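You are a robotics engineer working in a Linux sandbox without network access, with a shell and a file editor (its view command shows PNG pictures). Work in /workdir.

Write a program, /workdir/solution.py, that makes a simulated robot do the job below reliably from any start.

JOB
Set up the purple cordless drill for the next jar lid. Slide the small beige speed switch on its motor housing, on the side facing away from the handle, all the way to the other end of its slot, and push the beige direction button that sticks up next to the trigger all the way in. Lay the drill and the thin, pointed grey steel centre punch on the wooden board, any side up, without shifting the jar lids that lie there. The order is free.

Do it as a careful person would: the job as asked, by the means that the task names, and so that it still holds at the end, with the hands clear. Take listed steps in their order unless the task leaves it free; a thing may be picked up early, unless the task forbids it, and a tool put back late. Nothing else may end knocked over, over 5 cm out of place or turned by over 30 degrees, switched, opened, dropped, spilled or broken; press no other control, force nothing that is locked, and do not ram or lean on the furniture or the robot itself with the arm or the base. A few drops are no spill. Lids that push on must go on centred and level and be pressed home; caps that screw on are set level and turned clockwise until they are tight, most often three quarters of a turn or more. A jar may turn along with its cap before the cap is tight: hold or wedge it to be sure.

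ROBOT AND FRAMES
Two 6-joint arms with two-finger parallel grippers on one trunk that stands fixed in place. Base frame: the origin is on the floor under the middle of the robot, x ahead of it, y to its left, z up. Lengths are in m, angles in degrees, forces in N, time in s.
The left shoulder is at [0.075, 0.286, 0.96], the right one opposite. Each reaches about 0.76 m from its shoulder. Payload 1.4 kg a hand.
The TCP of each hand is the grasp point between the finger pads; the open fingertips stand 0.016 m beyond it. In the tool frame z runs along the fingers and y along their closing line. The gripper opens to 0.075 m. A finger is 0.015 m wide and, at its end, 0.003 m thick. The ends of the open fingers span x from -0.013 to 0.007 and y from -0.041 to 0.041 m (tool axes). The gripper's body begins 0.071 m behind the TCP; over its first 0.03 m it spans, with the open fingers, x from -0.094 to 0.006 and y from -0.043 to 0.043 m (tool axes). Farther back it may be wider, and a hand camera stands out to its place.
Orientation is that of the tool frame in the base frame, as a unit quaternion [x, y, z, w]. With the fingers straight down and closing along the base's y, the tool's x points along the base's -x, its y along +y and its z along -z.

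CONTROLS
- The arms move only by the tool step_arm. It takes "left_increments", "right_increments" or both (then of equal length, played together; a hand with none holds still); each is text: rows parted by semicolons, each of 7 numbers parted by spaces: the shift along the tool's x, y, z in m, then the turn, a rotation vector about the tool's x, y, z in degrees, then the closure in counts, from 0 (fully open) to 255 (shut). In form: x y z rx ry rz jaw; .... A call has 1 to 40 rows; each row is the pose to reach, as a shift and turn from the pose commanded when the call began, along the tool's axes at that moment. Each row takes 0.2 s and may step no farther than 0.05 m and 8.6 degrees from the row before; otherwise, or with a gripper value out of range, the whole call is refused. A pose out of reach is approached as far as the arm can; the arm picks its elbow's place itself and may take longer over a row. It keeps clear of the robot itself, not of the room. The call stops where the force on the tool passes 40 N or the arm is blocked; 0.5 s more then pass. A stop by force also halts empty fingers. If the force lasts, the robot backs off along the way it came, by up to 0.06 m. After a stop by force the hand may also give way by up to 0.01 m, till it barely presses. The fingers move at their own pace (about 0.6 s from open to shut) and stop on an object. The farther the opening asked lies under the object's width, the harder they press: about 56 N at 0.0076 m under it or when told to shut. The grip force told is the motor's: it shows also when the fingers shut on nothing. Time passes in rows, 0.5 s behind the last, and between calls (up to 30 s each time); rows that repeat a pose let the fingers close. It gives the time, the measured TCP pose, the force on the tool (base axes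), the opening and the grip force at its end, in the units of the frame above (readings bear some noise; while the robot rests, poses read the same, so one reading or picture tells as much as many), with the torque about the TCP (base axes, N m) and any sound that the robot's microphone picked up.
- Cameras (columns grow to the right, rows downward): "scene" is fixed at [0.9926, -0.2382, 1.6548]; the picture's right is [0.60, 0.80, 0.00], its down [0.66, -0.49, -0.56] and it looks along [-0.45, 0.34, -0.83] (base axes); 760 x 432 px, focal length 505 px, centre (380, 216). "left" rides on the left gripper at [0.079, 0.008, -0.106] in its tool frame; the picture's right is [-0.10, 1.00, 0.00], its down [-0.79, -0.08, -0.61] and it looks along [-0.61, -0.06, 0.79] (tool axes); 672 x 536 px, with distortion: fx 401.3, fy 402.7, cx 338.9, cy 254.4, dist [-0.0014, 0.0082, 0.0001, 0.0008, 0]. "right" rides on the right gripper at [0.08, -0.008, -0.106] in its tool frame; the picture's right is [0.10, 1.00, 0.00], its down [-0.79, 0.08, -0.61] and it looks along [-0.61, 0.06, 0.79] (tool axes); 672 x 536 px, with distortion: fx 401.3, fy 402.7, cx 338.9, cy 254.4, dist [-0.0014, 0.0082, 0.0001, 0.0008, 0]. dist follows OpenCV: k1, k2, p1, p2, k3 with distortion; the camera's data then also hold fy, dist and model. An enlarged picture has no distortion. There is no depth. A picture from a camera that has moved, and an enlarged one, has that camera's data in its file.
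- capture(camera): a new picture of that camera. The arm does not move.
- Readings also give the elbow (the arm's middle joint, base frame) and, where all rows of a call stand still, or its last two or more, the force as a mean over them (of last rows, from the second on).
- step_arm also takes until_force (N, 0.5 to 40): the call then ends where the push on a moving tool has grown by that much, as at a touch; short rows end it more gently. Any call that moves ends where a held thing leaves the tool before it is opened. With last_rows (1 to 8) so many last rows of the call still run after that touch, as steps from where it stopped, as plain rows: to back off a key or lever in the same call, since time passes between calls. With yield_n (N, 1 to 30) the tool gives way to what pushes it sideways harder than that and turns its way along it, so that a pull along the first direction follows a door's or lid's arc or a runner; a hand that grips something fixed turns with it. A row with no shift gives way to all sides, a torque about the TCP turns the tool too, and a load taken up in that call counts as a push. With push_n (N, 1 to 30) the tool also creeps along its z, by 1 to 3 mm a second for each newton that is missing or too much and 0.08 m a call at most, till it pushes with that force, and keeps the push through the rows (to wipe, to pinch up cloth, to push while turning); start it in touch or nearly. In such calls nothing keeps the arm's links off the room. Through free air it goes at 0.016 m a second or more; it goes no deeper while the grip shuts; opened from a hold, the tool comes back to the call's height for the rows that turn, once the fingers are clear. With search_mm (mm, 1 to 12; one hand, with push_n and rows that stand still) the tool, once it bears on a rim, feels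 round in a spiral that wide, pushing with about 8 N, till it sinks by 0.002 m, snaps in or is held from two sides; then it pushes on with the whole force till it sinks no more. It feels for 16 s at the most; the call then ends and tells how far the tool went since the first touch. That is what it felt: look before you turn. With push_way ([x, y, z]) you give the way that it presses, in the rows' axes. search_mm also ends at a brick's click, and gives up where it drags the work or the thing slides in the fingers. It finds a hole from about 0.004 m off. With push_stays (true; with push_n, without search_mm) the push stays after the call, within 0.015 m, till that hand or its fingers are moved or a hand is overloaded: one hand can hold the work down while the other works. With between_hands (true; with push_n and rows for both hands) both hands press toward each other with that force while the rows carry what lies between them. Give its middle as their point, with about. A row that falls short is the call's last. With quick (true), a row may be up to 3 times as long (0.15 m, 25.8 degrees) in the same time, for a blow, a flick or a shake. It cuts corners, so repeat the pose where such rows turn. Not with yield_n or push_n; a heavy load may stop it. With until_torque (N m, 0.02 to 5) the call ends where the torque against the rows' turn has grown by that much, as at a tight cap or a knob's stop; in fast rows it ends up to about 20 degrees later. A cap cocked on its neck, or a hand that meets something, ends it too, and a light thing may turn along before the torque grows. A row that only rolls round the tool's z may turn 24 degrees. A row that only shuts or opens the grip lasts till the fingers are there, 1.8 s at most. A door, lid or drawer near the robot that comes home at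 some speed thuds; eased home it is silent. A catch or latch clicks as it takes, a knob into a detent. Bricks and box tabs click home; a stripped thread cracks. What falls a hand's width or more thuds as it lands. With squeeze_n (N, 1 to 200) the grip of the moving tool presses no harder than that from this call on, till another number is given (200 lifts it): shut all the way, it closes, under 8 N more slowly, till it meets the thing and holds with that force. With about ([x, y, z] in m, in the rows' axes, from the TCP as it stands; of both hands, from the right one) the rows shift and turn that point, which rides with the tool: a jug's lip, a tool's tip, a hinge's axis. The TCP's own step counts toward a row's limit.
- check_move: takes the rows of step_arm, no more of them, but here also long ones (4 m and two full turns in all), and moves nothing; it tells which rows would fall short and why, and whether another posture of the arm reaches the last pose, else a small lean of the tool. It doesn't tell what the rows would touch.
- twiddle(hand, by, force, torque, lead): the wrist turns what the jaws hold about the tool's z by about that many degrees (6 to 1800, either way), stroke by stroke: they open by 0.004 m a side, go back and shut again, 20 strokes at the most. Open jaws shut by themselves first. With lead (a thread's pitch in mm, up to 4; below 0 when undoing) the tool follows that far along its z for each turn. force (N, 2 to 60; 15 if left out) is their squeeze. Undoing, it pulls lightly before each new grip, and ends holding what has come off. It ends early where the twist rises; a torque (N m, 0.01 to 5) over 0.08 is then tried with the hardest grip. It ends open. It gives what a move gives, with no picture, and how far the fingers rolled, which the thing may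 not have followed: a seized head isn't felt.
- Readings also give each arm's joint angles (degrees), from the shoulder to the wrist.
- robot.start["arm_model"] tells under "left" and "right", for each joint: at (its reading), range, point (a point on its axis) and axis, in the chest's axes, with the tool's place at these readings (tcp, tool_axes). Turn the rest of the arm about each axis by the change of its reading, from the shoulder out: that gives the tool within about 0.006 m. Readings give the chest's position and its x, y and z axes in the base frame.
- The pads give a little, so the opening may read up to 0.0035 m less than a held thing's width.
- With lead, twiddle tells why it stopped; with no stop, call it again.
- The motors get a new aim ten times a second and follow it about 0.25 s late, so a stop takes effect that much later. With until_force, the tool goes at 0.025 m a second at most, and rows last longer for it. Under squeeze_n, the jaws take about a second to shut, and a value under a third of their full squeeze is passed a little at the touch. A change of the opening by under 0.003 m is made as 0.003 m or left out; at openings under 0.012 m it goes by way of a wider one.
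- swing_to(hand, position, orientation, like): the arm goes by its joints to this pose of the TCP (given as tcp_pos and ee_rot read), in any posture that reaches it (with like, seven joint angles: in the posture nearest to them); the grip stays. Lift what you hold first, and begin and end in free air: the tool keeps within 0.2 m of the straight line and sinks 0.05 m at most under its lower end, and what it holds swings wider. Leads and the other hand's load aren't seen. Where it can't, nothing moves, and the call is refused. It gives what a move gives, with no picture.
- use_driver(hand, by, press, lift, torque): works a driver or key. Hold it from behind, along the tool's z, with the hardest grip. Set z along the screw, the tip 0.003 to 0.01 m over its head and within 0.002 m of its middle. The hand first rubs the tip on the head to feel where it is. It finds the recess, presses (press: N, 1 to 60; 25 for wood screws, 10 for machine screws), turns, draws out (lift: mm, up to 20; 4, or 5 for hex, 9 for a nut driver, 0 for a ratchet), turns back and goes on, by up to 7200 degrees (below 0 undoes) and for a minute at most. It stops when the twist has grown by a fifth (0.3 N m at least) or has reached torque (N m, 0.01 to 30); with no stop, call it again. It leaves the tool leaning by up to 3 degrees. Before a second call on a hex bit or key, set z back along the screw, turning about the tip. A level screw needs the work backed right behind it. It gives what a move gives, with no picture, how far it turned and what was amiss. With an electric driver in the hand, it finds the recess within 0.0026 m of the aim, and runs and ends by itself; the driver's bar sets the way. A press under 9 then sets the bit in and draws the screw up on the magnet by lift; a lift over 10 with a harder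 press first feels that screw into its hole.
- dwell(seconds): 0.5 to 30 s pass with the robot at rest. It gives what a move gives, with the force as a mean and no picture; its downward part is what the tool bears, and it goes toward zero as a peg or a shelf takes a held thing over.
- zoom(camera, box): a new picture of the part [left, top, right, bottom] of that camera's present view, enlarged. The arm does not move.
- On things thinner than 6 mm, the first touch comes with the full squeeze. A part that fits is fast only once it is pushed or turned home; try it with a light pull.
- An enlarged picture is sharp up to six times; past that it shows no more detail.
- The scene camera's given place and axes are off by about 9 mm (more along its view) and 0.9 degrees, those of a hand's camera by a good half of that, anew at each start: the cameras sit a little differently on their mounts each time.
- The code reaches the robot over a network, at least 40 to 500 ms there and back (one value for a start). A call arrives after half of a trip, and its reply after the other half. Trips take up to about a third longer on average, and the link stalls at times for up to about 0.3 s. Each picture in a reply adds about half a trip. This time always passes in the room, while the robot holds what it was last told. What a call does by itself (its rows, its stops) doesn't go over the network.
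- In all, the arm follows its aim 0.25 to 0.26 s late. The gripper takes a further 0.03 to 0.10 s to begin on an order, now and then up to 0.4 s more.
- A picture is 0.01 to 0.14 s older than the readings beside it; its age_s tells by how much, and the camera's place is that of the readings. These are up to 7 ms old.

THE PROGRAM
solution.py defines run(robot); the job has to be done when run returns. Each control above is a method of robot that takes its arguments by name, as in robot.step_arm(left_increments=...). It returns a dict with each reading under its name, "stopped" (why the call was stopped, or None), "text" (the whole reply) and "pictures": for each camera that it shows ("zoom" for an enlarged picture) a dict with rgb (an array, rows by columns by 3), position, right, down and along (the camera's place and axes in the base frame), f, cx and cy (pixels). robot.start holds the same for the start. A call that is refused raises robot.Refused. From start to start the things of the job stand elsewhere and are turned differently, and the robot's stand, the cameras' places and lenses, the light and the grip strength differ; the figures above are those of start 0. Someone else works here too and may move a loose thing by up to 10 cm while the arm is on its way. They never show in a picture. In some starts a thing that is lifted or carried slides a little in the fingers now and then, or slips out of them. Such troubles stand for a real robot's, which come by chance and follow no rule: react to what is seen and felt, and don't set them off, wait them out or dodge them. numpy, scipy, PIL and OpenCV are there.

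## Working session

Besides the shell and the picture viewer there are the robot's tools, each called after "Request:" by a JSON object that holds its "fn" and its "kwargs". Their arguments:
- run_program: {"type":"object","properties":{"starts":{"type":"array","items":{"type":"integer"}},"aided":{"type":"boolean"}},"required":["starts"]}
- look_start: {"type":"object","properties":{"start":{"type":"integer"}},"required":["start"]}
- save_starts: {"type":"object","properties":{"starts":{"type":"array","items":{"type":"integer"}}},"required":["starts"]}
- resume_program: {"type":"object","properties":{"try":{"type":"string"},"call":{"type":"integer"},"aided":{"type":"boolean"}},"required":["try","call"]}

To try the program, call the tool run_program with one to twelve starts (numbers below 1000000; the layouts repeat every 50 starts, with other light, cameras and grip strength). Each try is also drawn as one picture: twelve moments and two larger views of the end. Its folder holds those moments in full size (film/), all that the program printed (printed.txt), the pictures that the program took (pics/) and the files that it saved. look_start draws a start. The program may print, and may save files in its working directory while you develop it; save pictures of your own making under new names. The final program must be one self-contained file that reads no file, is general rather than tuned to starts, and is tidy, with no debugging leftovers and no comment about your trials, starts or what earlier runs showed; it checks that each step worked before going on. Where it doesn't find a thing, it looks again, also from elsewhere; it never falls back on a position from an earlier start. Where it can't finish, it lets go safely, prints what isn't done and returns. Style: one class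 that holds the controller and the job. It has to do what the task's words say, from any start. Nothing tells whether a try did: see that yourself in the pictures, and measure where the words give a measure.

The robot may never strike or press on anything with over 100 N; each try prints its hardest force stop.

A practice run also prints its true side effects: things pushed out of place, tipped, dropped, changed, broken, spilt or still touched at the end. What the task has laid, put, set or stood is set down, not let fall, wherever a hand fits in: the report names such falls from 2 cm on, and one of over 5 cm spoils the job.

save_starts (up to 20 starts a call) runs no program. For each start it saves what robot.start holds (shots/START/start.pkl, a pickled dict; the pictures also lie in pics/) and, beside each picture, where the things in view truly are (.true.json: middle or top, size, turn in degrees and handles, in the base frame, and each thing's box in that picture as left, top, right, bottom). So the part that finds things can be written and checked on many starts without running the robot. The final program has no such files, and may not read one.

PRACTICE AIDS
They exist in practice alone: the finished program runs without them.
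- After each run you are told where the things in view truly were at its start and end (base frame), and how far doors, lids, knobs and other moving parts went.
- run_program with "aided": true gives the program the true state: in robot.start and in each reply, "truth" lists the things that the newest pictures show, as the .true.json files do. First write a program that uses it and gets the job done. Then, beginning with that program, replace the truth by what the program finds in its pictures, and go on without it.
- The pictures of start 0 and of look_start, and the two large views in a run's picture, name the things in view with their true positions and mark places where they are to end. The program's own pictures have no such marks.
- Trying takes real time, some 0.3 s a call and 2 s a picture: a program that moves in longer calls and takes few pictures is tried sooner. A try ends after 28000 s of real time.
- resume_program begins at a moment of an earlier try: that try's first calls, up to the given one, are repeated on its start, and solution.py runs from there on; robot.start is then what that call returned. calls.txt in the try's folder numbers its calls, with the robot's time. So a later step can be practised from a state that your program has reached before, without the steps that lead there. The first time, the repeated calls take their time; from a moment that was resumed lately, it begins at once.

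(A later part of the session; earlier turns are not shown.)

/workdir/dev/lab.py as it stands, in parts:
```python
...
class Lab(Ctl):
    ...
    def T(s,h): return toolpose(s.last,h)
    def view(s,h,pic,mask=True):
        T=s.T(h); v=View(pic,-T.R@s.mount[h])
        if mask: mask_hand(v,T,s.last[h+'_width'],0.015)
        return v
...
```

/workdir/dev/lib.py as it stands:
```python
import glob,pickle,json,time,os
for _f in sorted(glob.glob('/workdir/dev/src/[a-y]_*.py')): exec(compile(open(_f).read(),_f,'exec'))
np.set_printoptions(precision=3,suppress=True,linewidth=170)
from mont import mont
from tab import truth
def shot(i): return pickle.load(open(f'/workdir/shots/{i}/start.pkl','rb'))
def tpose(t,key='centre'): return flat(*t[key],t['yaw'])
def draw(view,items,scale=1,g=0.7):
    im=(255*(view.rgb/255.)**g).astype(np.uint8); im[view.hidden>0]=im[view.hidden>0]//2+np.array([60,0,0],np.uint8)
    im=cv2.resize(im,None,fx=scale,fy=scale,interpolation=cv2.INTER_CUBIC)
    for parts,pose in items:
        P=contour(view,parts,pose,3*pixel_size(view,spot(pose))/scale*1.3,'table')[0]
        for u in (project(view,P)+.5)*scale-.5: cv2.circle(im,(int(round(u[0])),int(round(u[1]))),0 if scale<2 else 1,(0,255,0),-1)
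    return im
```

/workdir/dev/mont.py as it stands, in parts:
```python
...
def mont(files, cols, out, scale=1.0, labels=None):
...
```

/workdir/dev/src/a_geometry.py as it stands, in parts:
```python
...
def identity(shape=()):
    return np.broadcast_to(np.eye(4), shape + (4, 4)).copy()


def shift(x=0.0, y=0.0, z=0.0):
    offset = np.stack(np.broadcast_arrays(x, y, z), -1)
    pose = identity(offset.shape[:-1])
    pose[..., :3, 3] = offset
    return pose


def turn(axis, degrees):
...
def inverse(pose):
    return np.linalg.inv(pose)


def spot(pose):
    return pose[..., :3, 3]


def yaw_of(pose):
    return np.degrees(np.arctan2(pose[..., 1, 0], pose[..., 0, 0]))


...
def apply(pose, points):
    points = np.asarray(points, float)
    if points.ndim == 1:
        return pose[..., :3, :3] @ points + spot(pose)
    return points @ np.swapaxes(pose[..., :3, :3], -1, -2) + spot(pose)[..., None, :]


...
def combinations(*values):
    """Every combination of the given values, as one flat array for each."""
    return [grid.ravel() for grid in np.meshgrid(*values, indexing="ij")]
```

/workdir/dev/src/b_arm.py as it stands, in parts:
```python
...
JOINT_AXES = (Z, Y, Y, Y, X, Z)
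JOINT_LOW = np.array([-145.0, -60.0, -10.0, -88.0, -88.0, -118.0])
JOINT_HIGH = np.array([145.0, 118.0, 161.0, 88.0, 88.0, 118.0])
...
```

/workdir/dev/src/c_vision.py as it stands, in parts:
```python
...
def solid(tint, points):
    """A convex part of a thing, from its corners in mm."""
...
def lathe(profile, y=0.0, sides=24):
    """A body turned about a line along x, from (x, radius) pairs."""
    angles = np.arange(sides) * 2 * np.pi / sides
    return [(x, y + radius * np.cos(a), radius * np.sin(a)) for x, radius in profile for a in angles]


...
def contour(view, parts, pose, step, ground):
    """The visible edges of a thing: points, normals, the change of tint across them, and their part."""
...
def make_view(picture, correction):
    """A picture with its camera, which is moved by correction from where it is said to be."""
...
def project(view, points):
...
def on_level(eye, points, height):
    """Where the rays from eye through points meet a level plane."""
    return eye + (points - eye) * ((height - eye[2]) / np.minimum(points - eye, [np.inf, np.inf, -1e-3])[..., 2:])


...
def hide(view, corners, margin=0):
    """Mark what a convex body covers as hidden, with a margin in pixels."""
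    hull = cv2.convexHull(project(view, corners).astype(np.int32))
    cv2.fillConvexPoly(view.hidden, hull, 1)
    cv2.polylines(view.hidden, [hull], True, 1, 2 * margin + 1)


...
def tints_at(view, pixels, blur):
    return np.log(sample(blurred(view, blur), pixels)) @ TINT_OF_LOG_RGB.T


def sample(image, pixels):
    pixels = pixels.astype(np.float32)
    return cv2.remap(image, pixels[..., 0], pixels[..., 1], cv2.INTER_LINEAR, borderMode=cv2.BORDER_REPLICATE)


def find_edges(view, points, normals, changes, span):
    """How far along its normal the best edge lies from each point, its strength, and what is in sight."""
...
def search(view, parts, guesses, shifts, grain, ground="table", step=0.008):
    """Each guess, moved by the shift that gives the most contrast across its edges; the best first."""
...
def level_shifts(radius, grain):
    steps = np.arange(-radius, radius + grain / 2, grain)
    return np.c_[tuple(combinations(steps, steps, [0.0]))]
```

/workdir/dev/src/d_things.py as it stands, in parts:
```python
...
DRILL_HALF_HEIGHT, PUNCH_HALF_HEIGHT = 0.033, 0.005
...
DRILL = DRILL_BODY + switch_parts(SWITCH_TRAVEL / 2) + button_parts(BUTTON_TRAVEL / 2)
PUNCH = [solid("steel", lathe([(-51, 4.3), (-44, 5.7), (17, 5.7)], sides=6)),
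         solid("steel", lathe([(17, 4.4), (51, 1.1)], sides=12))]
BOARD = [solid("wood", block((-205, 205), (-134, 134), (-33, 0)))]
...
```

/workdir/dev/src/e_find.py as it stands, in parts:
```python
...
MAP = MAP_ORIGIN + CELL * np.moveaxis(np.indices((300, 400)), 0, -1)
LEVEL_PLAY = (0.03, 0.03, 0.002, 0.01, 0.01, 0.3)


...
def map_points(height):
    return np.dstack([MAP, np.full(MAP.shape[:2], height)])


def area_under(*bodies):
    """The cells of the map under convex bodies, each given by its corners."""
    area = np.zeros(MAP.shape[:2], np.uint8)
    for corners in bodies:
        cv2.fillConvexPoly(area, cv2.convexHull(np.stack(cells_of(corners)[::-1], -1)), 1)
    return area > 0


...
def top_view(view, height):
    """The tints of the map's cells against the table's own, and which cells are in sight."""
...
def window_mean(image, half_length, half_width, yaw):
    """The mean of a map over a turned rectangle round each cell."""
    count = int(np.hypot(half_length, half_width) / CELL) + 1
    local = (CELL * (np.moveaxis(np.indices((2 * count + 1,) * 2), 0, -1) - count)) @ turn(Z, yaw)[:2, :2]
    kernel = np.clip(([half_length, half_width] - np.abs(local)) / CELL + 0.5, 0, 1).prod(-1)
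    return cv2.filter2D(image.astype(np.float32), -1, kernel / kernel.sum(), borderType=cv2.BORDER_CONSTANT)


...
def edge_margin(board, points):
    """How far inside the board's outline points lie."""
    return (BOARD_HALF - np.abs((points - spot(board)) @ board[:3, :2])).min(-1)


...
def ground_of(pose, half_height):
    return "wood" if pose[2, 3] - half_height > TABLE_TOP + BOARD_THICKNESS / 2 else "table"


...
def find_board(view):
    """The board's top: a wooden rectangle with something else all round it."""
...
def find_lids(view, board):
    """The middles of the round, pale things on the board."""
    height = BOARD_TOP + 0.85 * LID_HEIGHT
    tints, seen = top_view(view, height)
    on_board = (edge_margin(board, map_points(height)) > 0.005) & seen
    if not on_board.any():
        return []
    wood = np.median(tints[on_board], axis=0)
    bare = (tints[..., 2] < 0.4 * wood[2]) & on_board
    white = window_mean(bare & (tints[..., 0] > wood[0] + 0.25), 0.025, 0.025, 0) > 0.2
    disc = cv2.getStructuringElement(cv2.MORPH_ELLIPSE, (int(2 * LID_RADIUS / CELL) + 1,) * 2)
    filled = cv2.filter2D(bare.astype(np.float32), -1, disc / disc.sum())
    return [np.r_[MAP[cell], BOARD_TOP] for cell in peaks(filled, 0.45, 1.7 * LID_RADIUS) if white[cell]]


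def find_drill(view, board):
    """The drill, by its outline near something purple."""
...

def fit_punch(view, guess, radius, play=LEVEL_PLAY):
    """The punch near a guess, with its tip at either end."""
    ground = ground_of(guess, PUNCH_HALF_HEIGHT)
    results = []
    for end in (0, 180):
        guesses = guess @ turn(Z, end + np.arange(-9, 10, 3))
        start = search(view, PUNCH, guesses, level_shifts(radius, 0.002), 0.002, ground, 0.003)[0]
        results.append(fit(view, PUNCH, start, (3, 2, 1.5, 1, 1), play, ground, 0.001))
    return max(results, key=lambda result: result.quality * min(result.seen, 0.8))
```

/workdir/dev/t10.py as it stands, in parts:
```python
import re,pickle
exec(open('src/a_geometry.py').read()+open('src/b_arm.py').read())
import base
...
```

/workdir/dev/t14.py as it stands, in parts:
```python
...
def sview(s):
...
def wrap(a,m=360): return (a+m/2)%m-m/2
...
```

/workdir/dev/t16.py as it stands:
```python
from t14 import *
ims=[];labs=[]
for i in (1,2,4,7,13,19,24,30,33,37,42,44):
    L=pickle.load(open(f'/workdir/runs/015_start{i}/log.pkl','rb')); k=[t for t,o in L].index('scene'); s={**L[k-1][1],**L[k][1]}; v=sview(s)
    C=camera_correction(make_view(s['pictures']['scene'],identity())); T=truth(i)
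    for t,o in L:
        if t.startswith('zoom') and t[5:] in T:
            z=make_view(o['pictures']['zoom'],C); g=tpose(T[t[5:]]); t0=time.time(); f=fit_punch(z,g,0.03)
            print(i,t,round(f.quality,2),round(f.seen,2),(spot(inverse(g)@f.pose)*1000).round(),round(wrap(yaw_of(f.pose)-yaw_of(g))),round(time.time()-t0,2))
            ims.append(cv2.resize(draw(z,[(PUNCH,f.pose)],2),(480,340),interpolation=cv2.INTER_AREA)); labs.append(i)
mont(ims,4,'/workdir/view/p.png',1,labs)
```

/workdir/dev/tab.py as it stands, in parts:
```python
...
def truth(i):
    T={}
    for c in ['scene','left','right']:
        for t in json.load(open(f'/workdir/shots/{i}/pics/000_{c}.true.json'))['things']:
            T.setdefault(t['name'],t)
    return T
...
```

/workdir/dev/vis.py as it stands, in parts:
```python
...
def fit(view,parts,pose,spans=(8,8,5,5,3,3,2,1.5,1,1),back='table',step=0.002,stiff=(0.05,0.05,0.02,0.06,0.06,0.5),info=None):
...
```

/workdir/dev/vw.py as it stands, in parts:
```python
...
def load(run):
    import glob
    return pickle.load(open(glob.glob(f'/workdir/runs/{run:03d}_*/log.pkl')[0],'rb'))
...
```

View /workdir/view/p.png

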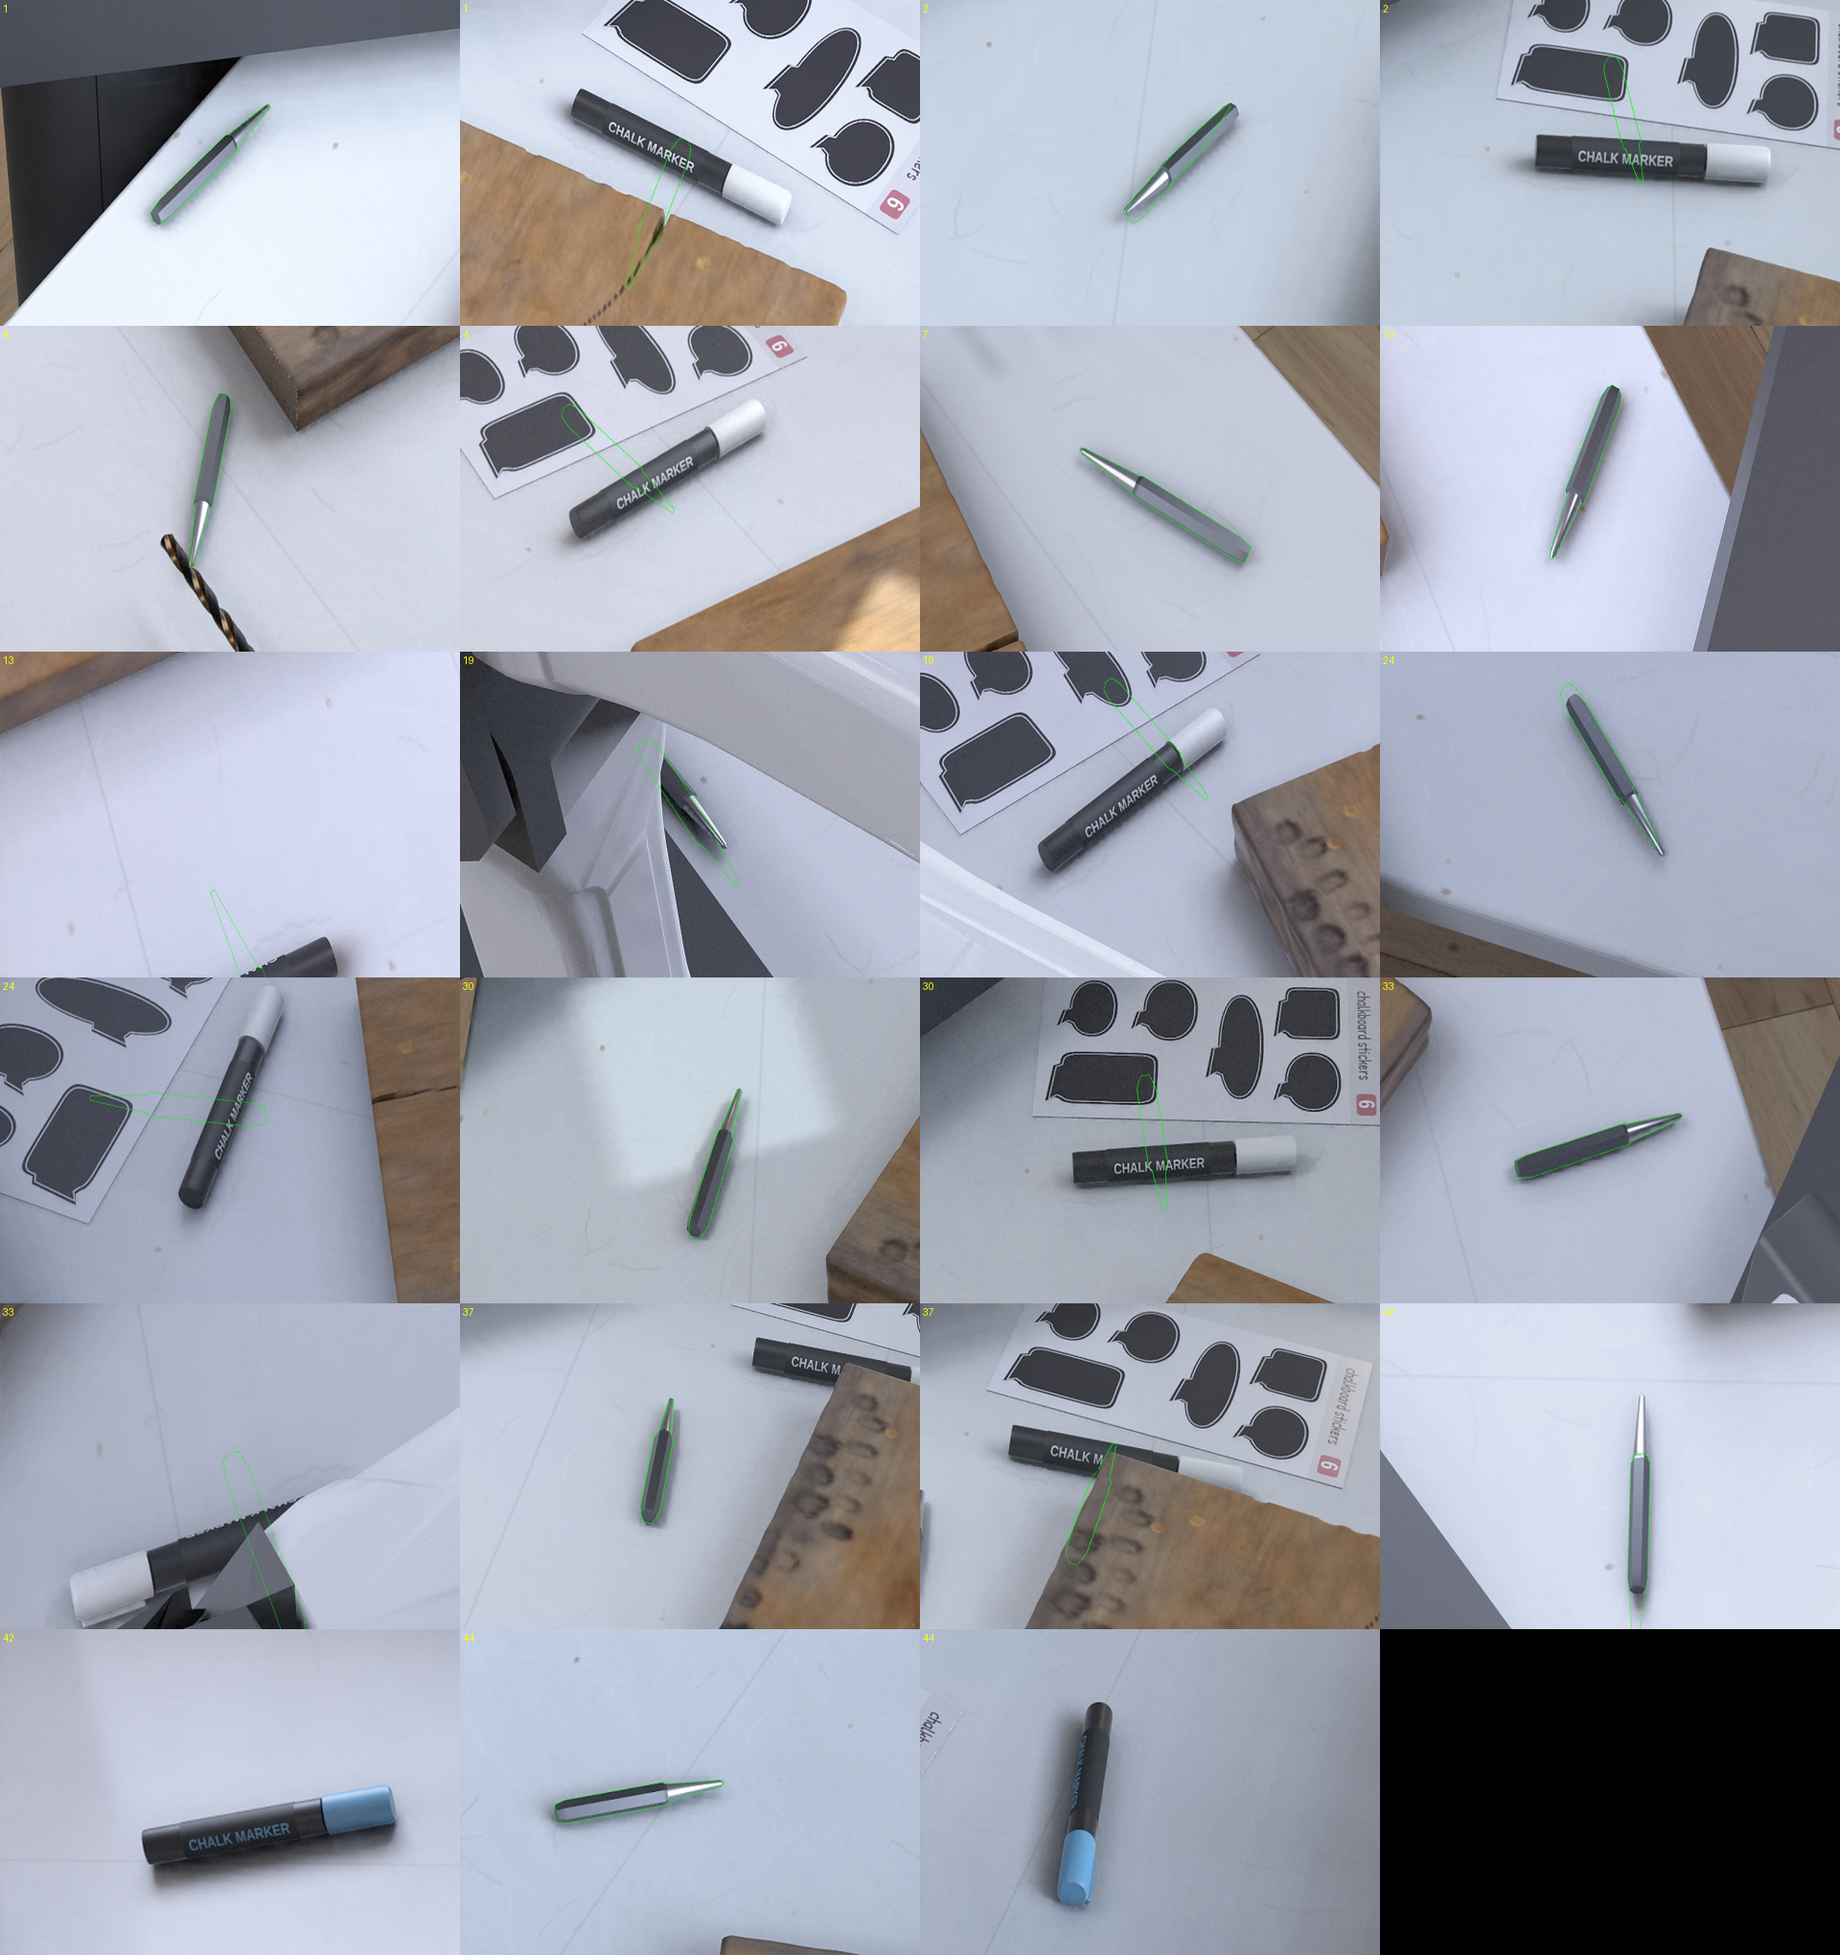

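```bash
cd /workdir/dev; python3 - <<'E'
s=open('src/e_find.py').read()
s=s.replace("window_mean(bare & (tints[..., 0] > wood[0] + 0.25), 0.025, 0.025, 0) > 0.2","window_mean((tints[..., 2] < 0.17 * wood[2]) & on_board, 0.025, 0.025, 0) > 0.2")
i=s.index("def fit_punch")
s=s[:i]+'''def fit_punch(view, guess, radius):
    """The punch near a guess: a plain, dark shank with a shiny point at either end."""
    ground = ground_of(guess, PUNCH_HALF_HEIGHT)
    guesses = guess @ turn(Z, np.arange(-12, 13, 3))
    start = search(view, PUNCH[:1], guesses, level_shifts(radius, 0.002), 0.002, ground, 0.003)[0]
    shank = fit(view, PUNCH[:1], start, (3, 2, 1.5, 1, 1), (0.01, 0.01, 0.002, 0.01, 0.01, 0.2), ground, 0.001)
    results = []
    for end, along in zip(*combinations((0, 180), np.arange(-0.008, 0.009, 0.002))):
        pose = shank.pose @ turn(Z, end) @ shift(x=along)
        points, normals, changes, _ = contour(view, PUNCH[1:], pose, 0.001, ground)
        edges = [find_edges(view, points, normals, sign * changes, 0.0008) for sign in (1, -1)]
        met = np.any([(np.abs(offsets) < 0.0007) & (strengths > 0.06) for offsets, strengths, _ in edges], 0)
        results.append((met.sum() / max(edges[0][2].sum(), 0.5 * len(met)) - 10 * abs(along), pose))
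    point, pose = max(results, key=lambda result: result[0])
    top = apply(pose, np.c_[tuple(combinations(np.arange(-0.022, 0.026, 0.002), (-0.0015, 0.0015), [0.005]))])
    lettering = np.abs(np.diff(tints_at(view, project(view, top).reshape(-1, 2, 2), 1.0)[..., 0], axis=0)).mean()
    return SimpleNamespace(pose=pose, seen=shank.seen, quality=(shank.quality + point) / 2 - lettering, dbg=(shank.quality,point,lettering))


'''
s=s.replace("LEVEL_PLAY = (0.03, 0.03, 0.002, 0.01, 0.01, 0.3)\n","")
open('src/e_find.py','w').write(s)
s=open('src/d_things.py').read()
s=s.replace('''PUNCH = [solid("steel", lathe([(-51, 4.3), (-44, 5.7), (17, 5.7)], sides=6)),
         solid("steel", lathe([(17, 4.4), (51, 1.1)], sides=12))]''','''# The punch's frame lies in the middle of its shank, with x toward the point.
PUNCH = [solid("steel", lathe([(-34, 4.5), (-28, 5.7), (31, 5.7), (34, 5.0)], sides=6)),
         solid("steel", lathe([(34, 4.4), (68, 1.1)], sides=12))]''')
open('src/d_things.py','w').write(s)
E
sed -i "s/g=tpose(T\[t\[5:\]\]);/g=tpose(T[t[5:]])@(turn(Z,90) if 'marker' in t else shift(x=0.017)@turn(Z,180));/; s/round(f.quality,2),round(f.seen,2)/round(f.quality,2),np.array(f.dbg),round(f.seen,2)/" t16.py
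cat >> t16.py <<'E'
ims=[]
for i in (1,2,4,7,13,19,24,30,33,37,42,44):
    L=pickle.load(open(f'/workdir/runs/015_start{i}/log.pkl','rb')); T=truth(i)
    for t,o in L:
        if t=='punch':
            z=make_view(list(o['pictures'].values())[0],identity()); g=tpose(T['centre punch'])@shift(x=0.017)@turn(Z,180); f=fit_punch(z,g,0.03)
            print(i,t,round(f.quality,2),np.array(f.dbg),round(f.seen,2),(spot(inverse(g)@f.pose)*1000).round(),round(wrap(yaw_of(f.pose)-yaw_of(g))))
            ims.append(draw(z,[(PUNCH,f.pose)],1)[:330,170:500])
mont(ims,6,'/workdir/view/p2.png',0.9)
E
python3 t16.py; python3 t14.py 3 9 11 14 23 
```

```text
1 zoom centre punch 0.64 [0.725 0.588 0.018] 1.0 [ 5.  5. -0.] 1 0.1
1 zoom chalk marker 0.34 [0.515 0.191 0.015] 1.0 [ 2. 10. -0.] 179 0.11
2 zoom centre punch 0.59 [0.515 0.682 0.012] 1.0 [-3. -5.  0.] 0 0.1
2 zoom chalk marker -0.16 [0.17  0.145 0.317] 1.0 [-1. -5.  0.] 9 0.1
4 zoom centre punch 0.67 [0.861 0.498 0.014] 1.0 [-3. -2. -1.] 0 0.1
4 zoom chalk marker 0.24 [0.309 0.38  0.102] 1.0 [37. -6.  0.] -178 0.11
7 zoom centre punch 0.56 [0.558 0.588 0.014] 1.0 [-2. -4. -1.] 0 0.11
13 zoom centre punch 0.88 [0.897 0.894 0.014] 1.0 [-5.  2. -1.] 0 0.12
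13 zoom chalk marker 0.31 [0.694 0.074 0.074] 0.38 [-34.  -2.  -0.] 180 0.12
19 zoom centre punch 0.11 [0.309 0.092 0.095] 1.0 [29. -5.  0.] 175 0.11
19 zoom chalk marker 0.29 [0.394 0.446 0.132] 1.0 [30. -4.  0.] -178 0.11
24 zoom centre punch 0.69 [0.867 0.54  0.01 ] 1.0 [-0. -0. -1.] 0 0.11
24 zoom chalk marker 0.31 [0.491 0.179 0.021] 1.0 [13.  5.  0.] 179 0.11
30 zoom centre punch 0.5 [0.53  0.518 0.025] 1.0 [-3.  4.  0.] 1 0.1
30 zoom chalk marker -0.01 [0.37  0.254 0.326] 1.0 [-0. -3.  0.] -173 0.1
33 zoom centre punch 0.55 [0.584 0.529 0.01 ] 1.0 [2. 1. 0.] 0 0.11
33 zoom chalk marker 0.21 [0.418 0.106 0.052] 1.0 [-3. -2.  0.] -1 0.11
37 zoom centre punch 0.82 [0.939 0.718 0.006] 1.0 [11.  4. -1.] 0 0.12
37 zoom chalk marker 0.24 [0.23  0.329 0.039] 1.0 [-31.   7.  -0.] 12 0.1
42 zoom centre punch 0.68 [0.836 0.553 0.013] 1.0 [-0.  0. -1.] 0 0.11
42 zoom chalk marker -0.0 [0.    0.    0.004] 0.0 [-42.   3.   0.] -12 0.11
44 zoom centre punch 0.62 [0.715 0.586 0.026] 1.0 [ 2.  7. -0.] 0 0.1
44 zoom chalk marker -0.07 [0.    0.    0.066] 0.0 [-42.   3.   0.] -12 0.1
1 punch 0.36 [0.63  0.109 0.008] 1.0 [-4. -1. -1.] -179
1 punch 0.35 [0.618 0.098 0.009] 1.0 [-4. -1. -1.] -179
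2 punch 0.5 [0.77  0.254 0.009] 1.0 [12.  5.  0.] 0
2 punch 0.48 [0.727 0.262 0.018] 1.0 [5. 3. 0.] 0
4 punch 0.65 [0.6   0.713 0.009] 1.0 [-0. -0. -2.] 0
4 punch 0.28 [0.364 0.305 0.05 ] 1.0 [22. -0.  0.] -180
7 punch 0.63 [0.812 0.462 0.012] 1.0 [ 4. -1.  1.] 1
7 punch 0.23 [0.325 0.181 0.02 ] 1.0 [-1. -1. -0.] 3
13 punch 0.69 [0.776 0.642 0.018] 1.0 [24. -9. -0.] 1
13 punch 0.27 [0.376 0.205 0.023] 1.0 [19. -9.  0.] 4
19 punch 0.37 [0.352 0.402 0.009] 1.0 [ 4. -3.  0.] 2
19 punch 0.35 [0.376 0.345 0.011] 1.0 [ 2. -3.  1.] 1
24 punch 0.65 [0.794 0.532 0.012] 1.0 [29. -6.  1.] -1
24 punch 0.38 [0.458 0.322 0.013] 1.0 [22. -8.  0.] 1
30 punch 0.38 [0.515 0.308 0.028] 1.0 [ 8.  7. -1.] 0
30 punch 0.26 [0.352 0.2   0.017] 1.0 [17.  4. -0.] -2
33 punch 0.7 [0.794 0.614 0.005] 1.0 [-13.   1.   1.] 1
33 punch 0.28 [0.4   0.313 0.076] 1.0 [10. -1.  1.] -178
37 punch 0.29 [0.424 0.192 0.02 ] 1.0 [4. 5. 0.] -7
37 punch 0.26 [0.37  0.176 0.013] 1.0 [9. 2. 1.] -3
42 punch 0.64 [0.661 0.641 0.01 ] 1.0 [16. 10. -0.] -4
42 punch 0.67 [0.699 0.664 0.008] 1.0 [15.  8. -1.] -4
44 punch 0.75 [0.818 0.706 0.015] 1.0 [-1.  3. -1.] -3
44 punch 0.35 [0.43  0.333 0.027] 1.0 [-4.  6. -0.] 1
3 B (5, -1) D (7, 0) L [8, 6, 158] P 32 [(2, 18)] 0.7 1.0 0.8
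9 B (3, 0) D (2, 0) L [5, 7, 157] P 21 [(1, 17)] 0.7 1.1 0.7
11 B (1, 0) D (0, 0) L [2, 4, 183] P 23 [(1, 18)] 0.7 1.2 0.7
14 B (13, 0) D (9, 0) L [12, 11, 164] P 26 [(0, 23)] 0.7 1.1 0.7
23 B (7, -1) D (11, -1) L [9, 6, 148, 237] P 23 [(0, 27)] 0.7 1.1 0.7
```

View /workdir/view/p2.png

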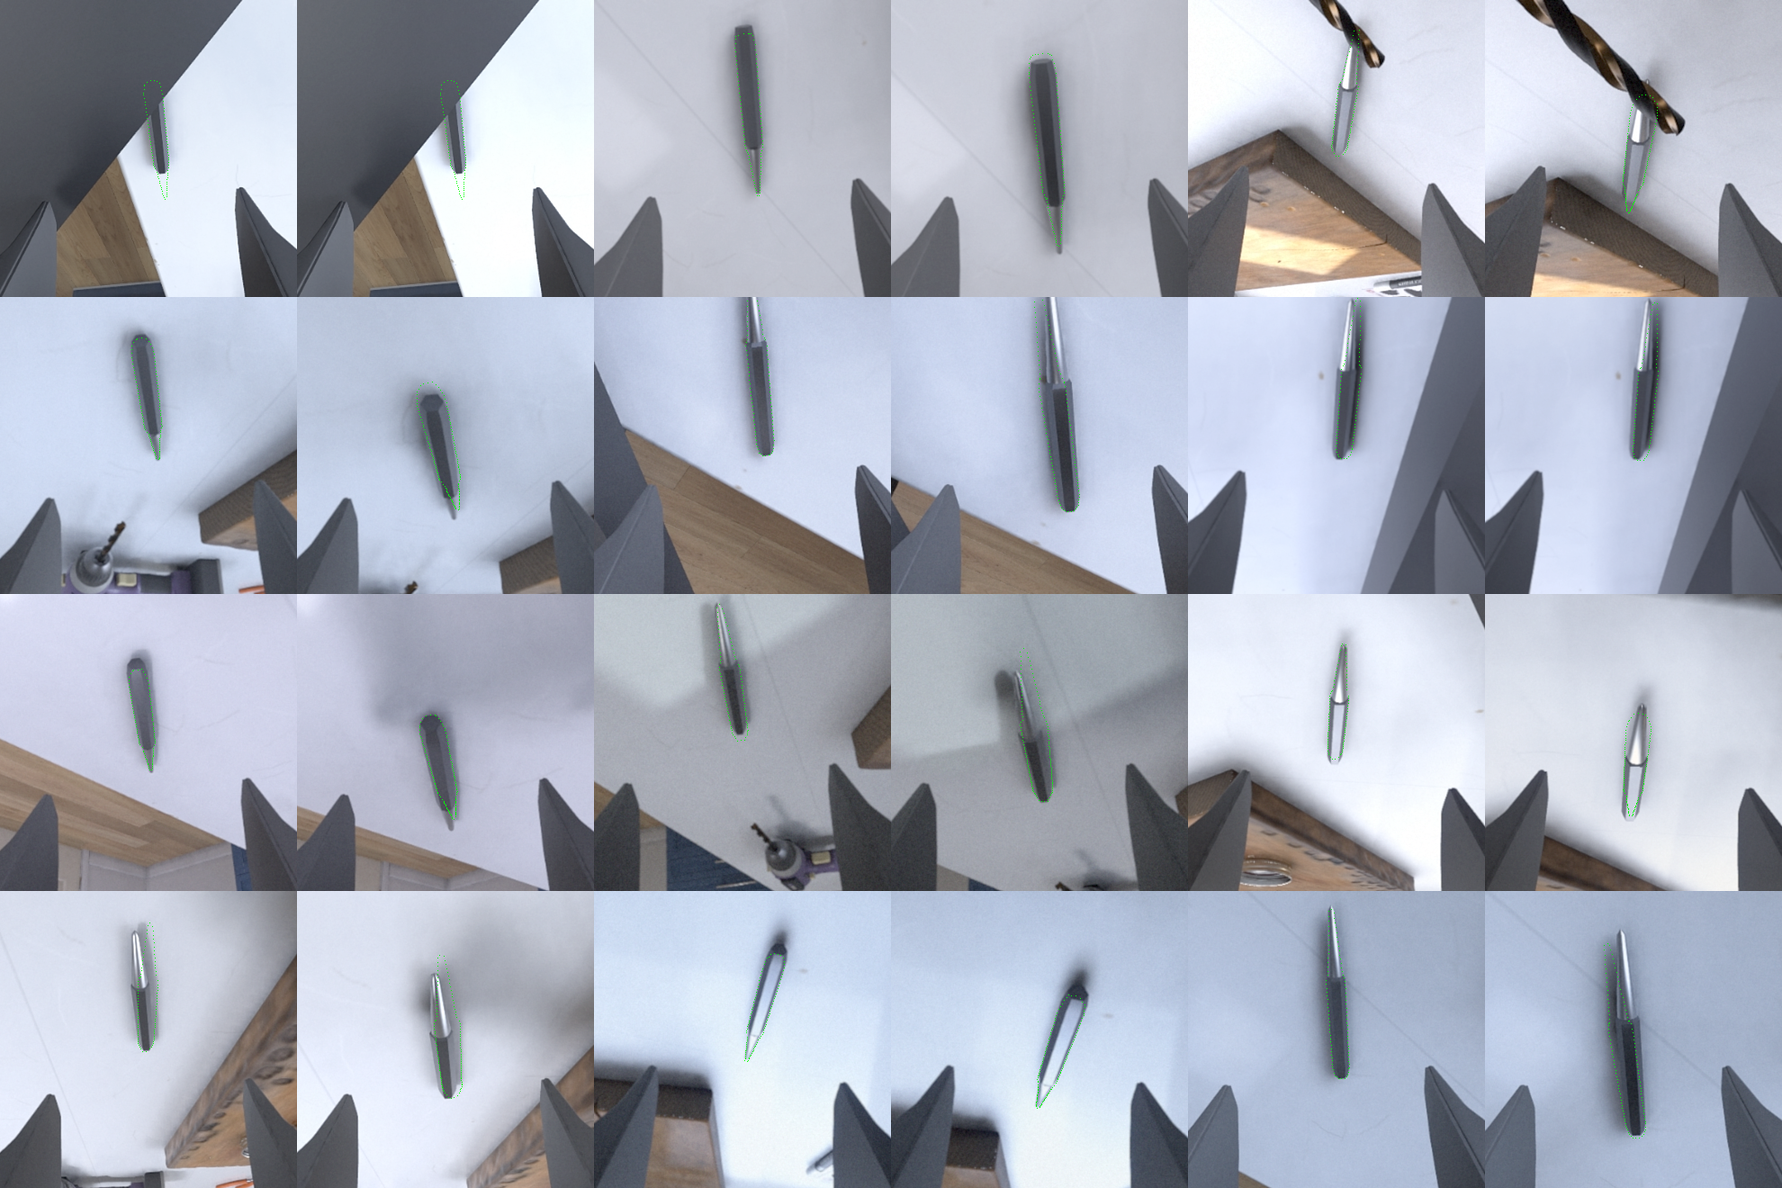

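```bash
cd /workdir/dev; python3 - <<'E'
s=open('src/e_find.py').read()
s=s.replace("on_board = (edge_margin(board, map_points(height)) > 0.005) & seen","on_board = (edge_margin(board, on_level(view.eye, map_points(height), BOARD_TOP)) > 0.003) & seen")
open('src/e_find.py','w').write(s)
E
(python3 t14.py $(seq 0 24) > /tmp/a.txt 2>&1 &  python3 t14.py $(seq 25 49) > /tmp/b.txt 2>&1; wait); cat /tmp/a.txt /tmp/b.txt | sed 's/ B.*L//; s/ P.*//' | paste - - - - - - - - - -; cat e7.py e9.py
```

```text
0 [2, 7]	1 [6, 6]	2 [5, 4]	3 [8, 6]	4 [2, 1]	5 [9, 10]	6 [5, 3]	7 [8, 9]	8 [9, 8]	9 [7, 5]
10 [6, 4]	11 [3, 4, 186]	12 [5, 6]	13 [11, 13]	14 [10, 11]	15 [8, 9]	16 [8, 9]	17 [6, 6]	18 [3, 5]	19 [5, 5]
20 [6, 4]	21 [12, 7]	22 [6, 7]	23 [9, 6]	24 [4, 1]	25 [3, 4]	26 [7, 4]	27 [3, 1]	28 [7, 4]	29 [7, 7]
30 [12, 6]	31 [9, 8]	32 [17, 16]	33 [4, 4]	34 [6, 7]	35 [4, 6]	36 [8, 10]	37 [12, 9]	38 [9, 10]	39 [12, 8]
40 [5, 5]	41 [10, 9]	42 [54]	43 [5, 5]	44 [7, 5]	45 [10, 9]	46 [2, 5]	47 [7, 1]	48 [9, 2]	49 [6, 8]
U=np.array([0.208,0.978,0]); 
def G(s,head,tilt,z=-0.004,side=0): return Pose(np.array([-0.0035,0.0007,z])+U*s,tool(head,tilt,0,side))
def tilt(c):
    T=truthof(c.cap('scene','scene')); d=T['cordless drill']; return d['tilt'],d['foot_top_z'],d['centre'],d['yaw'],T.get('drill trigger',{}).get('now')
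def grasp(c,h,D,Gd):
    c.rows(h,[0,0,0],[0,0,0],jaw=0)
    c.servo(h,D@Pose((0,0,0.075))@Gd,n=2); D=c.look(h,D,True); c.servo(h,D@Pose((0,0,0.035))@Gd,n=2); D=c.look(h,D);c.servo(h,D@Pose((0,0,0.012))@Gd,n=2); D=c.look(h,D)
    c.servo(h,D@Gd,n=3); c.rows(h,[0,0,0],[0,0,0],jaw=255); c.show(h,'grip'); print('got',((D.inv()@c.T(h)).p-Gd.p)*1000); return D
def trial(c,h,D,Gd,tag):
    D=grasp(c,h,D,Gd); T0=c.T(h)
    c.shift(h,[0,0,0.09],step=0.008,hold=2); print('RESULT',tag,'lift',tilt(c),c.T(h).p-T0.p,c.last[h+'_force'],c.last[h+'_width'])
    c.keep(c.r.dwell(seconds=6),'dwell'); print('RESULT',tag,'wait',tilt(c),c.last[h+'_force'],c.last[h+'_moment'],err(T0,c.T(h)))
    c.shift(h,[0,0,-0.098],step=0.008,hold=2); print('RESULT',tag,'down',tilt(c),c.last[h+'_force'],c.T(h).p-T0.p)
    D=c.T(h)@T0.inv()@D; D=flat(*D.p,D.yaw)
    c.rows(h,[0,0,0],[0,0,0],jaw=0); c.shift(h,[0,0,0.08]); return D
def run(robot):
    c=Lab(robot); h='right'; g='left'
    T=truthof(robot.start); d=T['cordless drill']; D=flat(*d['centre'],d['yaw'])
    c.swing(g,(0.25,0.5,1.05),tool(30,10))
    c.swing(h,(0.33,-0.40,0.90),tool(0,0)); c.calib(h)
    c.swing(g,(0.30,0.15,0.86),tool(-30,0)); c.calib(g); c.swing(g,(0.25,0.5,1.05),tool(30,10))
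    D=trial(c,h,D,G(-0.012,-102,10),'G1 t10 s-12')
    D=trial(c,h,D,G(-0.016,-102,30),'G1 t30 s-16')
    D=trial(c,h,D,G(-0.012,-102,10,0.006),'G1 t10 s-12 shallow')
    Gd=G(-0.012,-102,10); D=grasp(c,h,D,Gd); H=c.T(h).inv()@D
    c.shift(h,[0,0,0.025],step=0.008); E=flat(0.36,-0.15,D.p[2]+0.012,175); c.servo(h,E@H.inv(),n=2,step=0.01,astep=4)
    c.shift(h,[0,0,-0.032],step=0.008,hold=2); D=c.T(h)@H; D=flat(*D.p,D.yaw); c.rows(h,[0,0,0],[0,0,0],jaw=0); c.shift(h,[0,0,0.09]); print(tilt(c))
    c.swing(h,(0.28,-0.45,0.98),tool(30,10)); 
    Q=D@Pose((0,0,0.09))@G(-0.02,78,30); c.swing(g,Q.p,Q.R)
    DL=trial(c,g,D,G(-0.022,78,35,0),'G2 t35 s-22')
    DL=trial(c,g,DL,G(-0.027,78,22,0),'G2 t22 s-27')
    Q=D@Pose((0,0,0.06))@edge_pose(0.033,40,0.03)
    DL=grasp(c,g,DL,G(-0.024,78,32,0))
    for i in range(3):
        c.shift(g,[0,0,-0.01],step=0.004,hold=3); c.show(g,'press')
    print(tilt(c)); c.save()
    c.swing(h,Q.p,Q.R); D=c.look(h,flat(*DL.p,DL.yaw),True); c.rows(h,[0,0,0],[0,0,0],jaw=255)
    c.servo(h,D@edge_pose(0.036,40,0.008,0.008)); D=c.look(h,D)
    c.servo(h,D@edge_pose(0.036,40,0.000,0.008)); D=c.look(h,D)
    c.shift(h,D.R@[0,-0.006,0],step=0.002); c.show(h,'lean')
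    for i in range(10):
        c.shift(h,D.R@[-0.006,0,0],step=0.002,hold=3); c.show(h,'slide'); print('   left',c.last['left_force']); D=c.look(h,D); print(brief(c.last))
    c.tr()
    c.shift(h,D.R@[0.04,0.006,0]); c.show(h,'back'); c.shift(h,D.R@[0,0.02,0.06]); c.show(h,'back')
    c.save()
U=np.array([0.208,0.978,0]); 
def G(s,head,tilt,side=0,depth=-0.003):
    R=rot(U,side)@tool(head,tilt)
    E=np.array([0.006,0,depth]) if head<0 else np.array([-0.006-0.8*(0.016-depth),0,depth])
    return Pose(np.array([-0.0035,0.0007,0])+U*s-R@E,R)
def tilt(c):
    T=truthof(c.cap('scene','scene')); d=T['cordless drill']; return d['tilt'],d['foot_top_z'],d['centre'],d['yaw'],T.get('drill trigger',{}).get('now'),T.get('battery pack',{}).get('centre'),T.get('drill chuck',{}).get('centre')
def grasp(c,h,D,Gd):
    c.rows(h,[0,0,0],[0,0,0],jaw=0)
    c.servo(h,D@Gd@Pose((0,0,-0.10)),n=2); D=c.look(h,D,True); c.servo(h,D@Gd@Pose((0,0,-0.05)),n=2); D=c.look(h,D)
    c.servo(h,D@Gd,n=3); c.rows(h,[0,0,0],[0,0,0],jaw=255); c.show(h,'grip'); print('got',((D.inv()@c.T(h)).p-Gd.p)*1000); return D
def trial(c,h,D,Gd,tag):
    D=grasp(c,h,D,Gd); T0=c.T(h)
    c.shift(h,[0,0,0.10],step=0.008,hold=2); c.servo(h,Pose(T0.p+[0,0,0.11],T0.R),n=2,step=0.008,astep=2)
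    print('RESULT',tag,'lift',tilt(c),c.T(h).p-T0.p,c.last[h+'_force'],c.last[h+'_width'])
    uv=proj(c.r.start['pictures']['scene'],c.T(h).p); c.zoom('scene',[uv[0]-160,max(uv[1]-110,0),uv[0]+160,min(uv[1]+70,430)]); c.cap(h)
    c.servo(h,Pose(T0.p+[0,0,0.02],T0.R),n=1,step=0.008); c.servo(h,T0,n=3,step=0.005,astep=2,tol=0.003); print('RESULT',tag,'down',tilt(c),c.last[h+'_force'],c.T(h).p-T0.p)
    D=c.T(h)@T0.inv()@D; D=flat(*D.p,D.yaw)
    c.rows(h,[0,0,0],[0,0,0],jaw=0); c.rows(h,[0,0,-0.08],[0,0,0]); print('RESULT',tag,'free',tilt(c)); return D
def run(robot):
    c=Lab(robot); h='right'; g='left'; c.mount={'right':np.array([-3.6972,8.3162,-2.9777])/1000,'left':np.array([-3.4079,2.9213,10.7178])/1000}
    T=truthof(robot.start); d=T['cordless drill']; D=flat(*d['centre'],d['yaw'])
    c.swing(g,(0.25,0.5,1.05),tool(30,10))
    D=trial(c,h,D,G(-0.018,-102,30),'G1 t30')
    D=trial(c,h,D,G(-0.018,-102,10,-30),'G1 t10 side-30')
    Gd=G(-0.014,-102,10); D=grasp(c,h,D,Gd); H=c.T(h).inv()@D
    c.shift(h,[0,0,0.025],step=0.008); E=flat(0.37,-0.15,D.p[2]+0.012,175); c.servo(h,E@H.inv(),n=2,step=0.01,astep=4)
    c.shift(h,[0,0,-0.032],step=0.008,hold=2); D=c.T(h)@H; D=flat(*D.p,D.yaw); c.rows(h,[0,0,0],[0,0,0],jaw=0); c.shift(h,[0,0,0.09]); print(tilt(c))
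    c.swing(h,(0.18,-0.55,1.02),tool(-40,0)); 
    Q=D@Pose((0,0,0.09))@G(-0.02,78,30); c.swing(g,Q.p,Q.R)
    DL=trial(c,g,D,G(-0.012,78,38),'G2 t38')
    DL=trial(c,g,DL,G(-0.012,78,20,20),'G2 t20 side 20')
    c.save()
```

```bash
cd /workdir/dev; python3 - <<'E'
s=open('src/b_arm.py').read()
s=s.replace("JOINT_LOW = np.array([-145.0, -60.0, -10.0,","JOINT_LOW = np.array([-145.0, -60.0, -90.0,")
open('src/b_arm.py','w').write(s)
s=open('src/e_find.py').read()
s=s.replace('''    white = window_mean((tints[..., 2] < 0.17 * wood[2]) & on_board, 0.025, 0.025, 0) > 0.2
''','''    banded = window_mean(bare & (tints[..., 0] < -0.45), LID_RADIUS, LID_RADIUS, 0) > 0.03
    white = window_mean((tints[..., 2] < 0.17 * wood[2]) & on_board, 0.025, 0.025, 0) > 0.2
''').replace("if white[cell]]","if white[cell] and banded[cell]]").replace("The middles of the round, pale things on the board.","The middles of the jar lids on the board: white discs in dark bands.")
s+='''def bare_table(view):
    """Which cells of the map show the bare table top, and which are in sight."""
    tints, seen = top_view(view, TABLE_TOP)
    return seen & (np.abs(tints[..., 1]) < 0.15) & (np.abs(tints[..., 2]) < 0.22) & (tints[..., 0] > -0.9), seen


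def table_outline(bare):
    """The convex area that the largest patch of bare table spans."""
    labels, count = ndimage.label(ndimage.binary_opening(bare, iterations=4))
    if not count:
        return np.zeros_like(bare)
    return area_under(MAP[labels == 1 + np.bincount(labels.ravel())[1:].argmax()])


'''
open('src/e_find.py','w').write(s)
E
cat > t17.py <<'E'
from t14 import *
ims=[];labs=[]
for i in (0,1,3,4,7,11,13,19,23,24,32,42):
    s=shot(i)
    if os.path.exists(f'/workdir/runs/015_start{i}') and i!=19:
        L=pickle.load(open(f'/workdir/runs/015_start{i}/log.pkl','rb')); k=[t for t,o in L].index('scene'); s={**L[k-1][1],**L[k][1]}
    v=sview(s); B=find_board(v); D=find_drill(v,B); seen0=top_view(v,TABLE_TOP)[1]
    for p in DRILL: hide(v,apply(D,p.corners),3)
    print(i,len(find_lids(v,B)))
    hide(v,apply(B,BOARD[0].corners),3)
    bare,seen=bare_table(v); hull=table_outline(bare|(seen0&~seen))
    im=sample(v.rgb,project(v,map_points(TABLE_TOP))).astype(float)
    im[~seen0]*=0.3; im[seen&~bare&hull]=(255,0,0); im[bare&hull]=im[bare&hull]*[.7,1,.7]; im[seen0&~seen]=im[seen0&~seen]*.5+[0,0,120]
    ims.append(np.ascontiguousarray(im[::-1,::-1].astype(np.uint8))); labs.append(i)
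mont(ims,4,'/workdir/view/maps.png',1.15,labs)
E
python3 t17.py
```

```text
0 2
1 2
3 2
4 2
7 2
11 2
13 2
19 2
23 2
24 2
32 2
42 2
```

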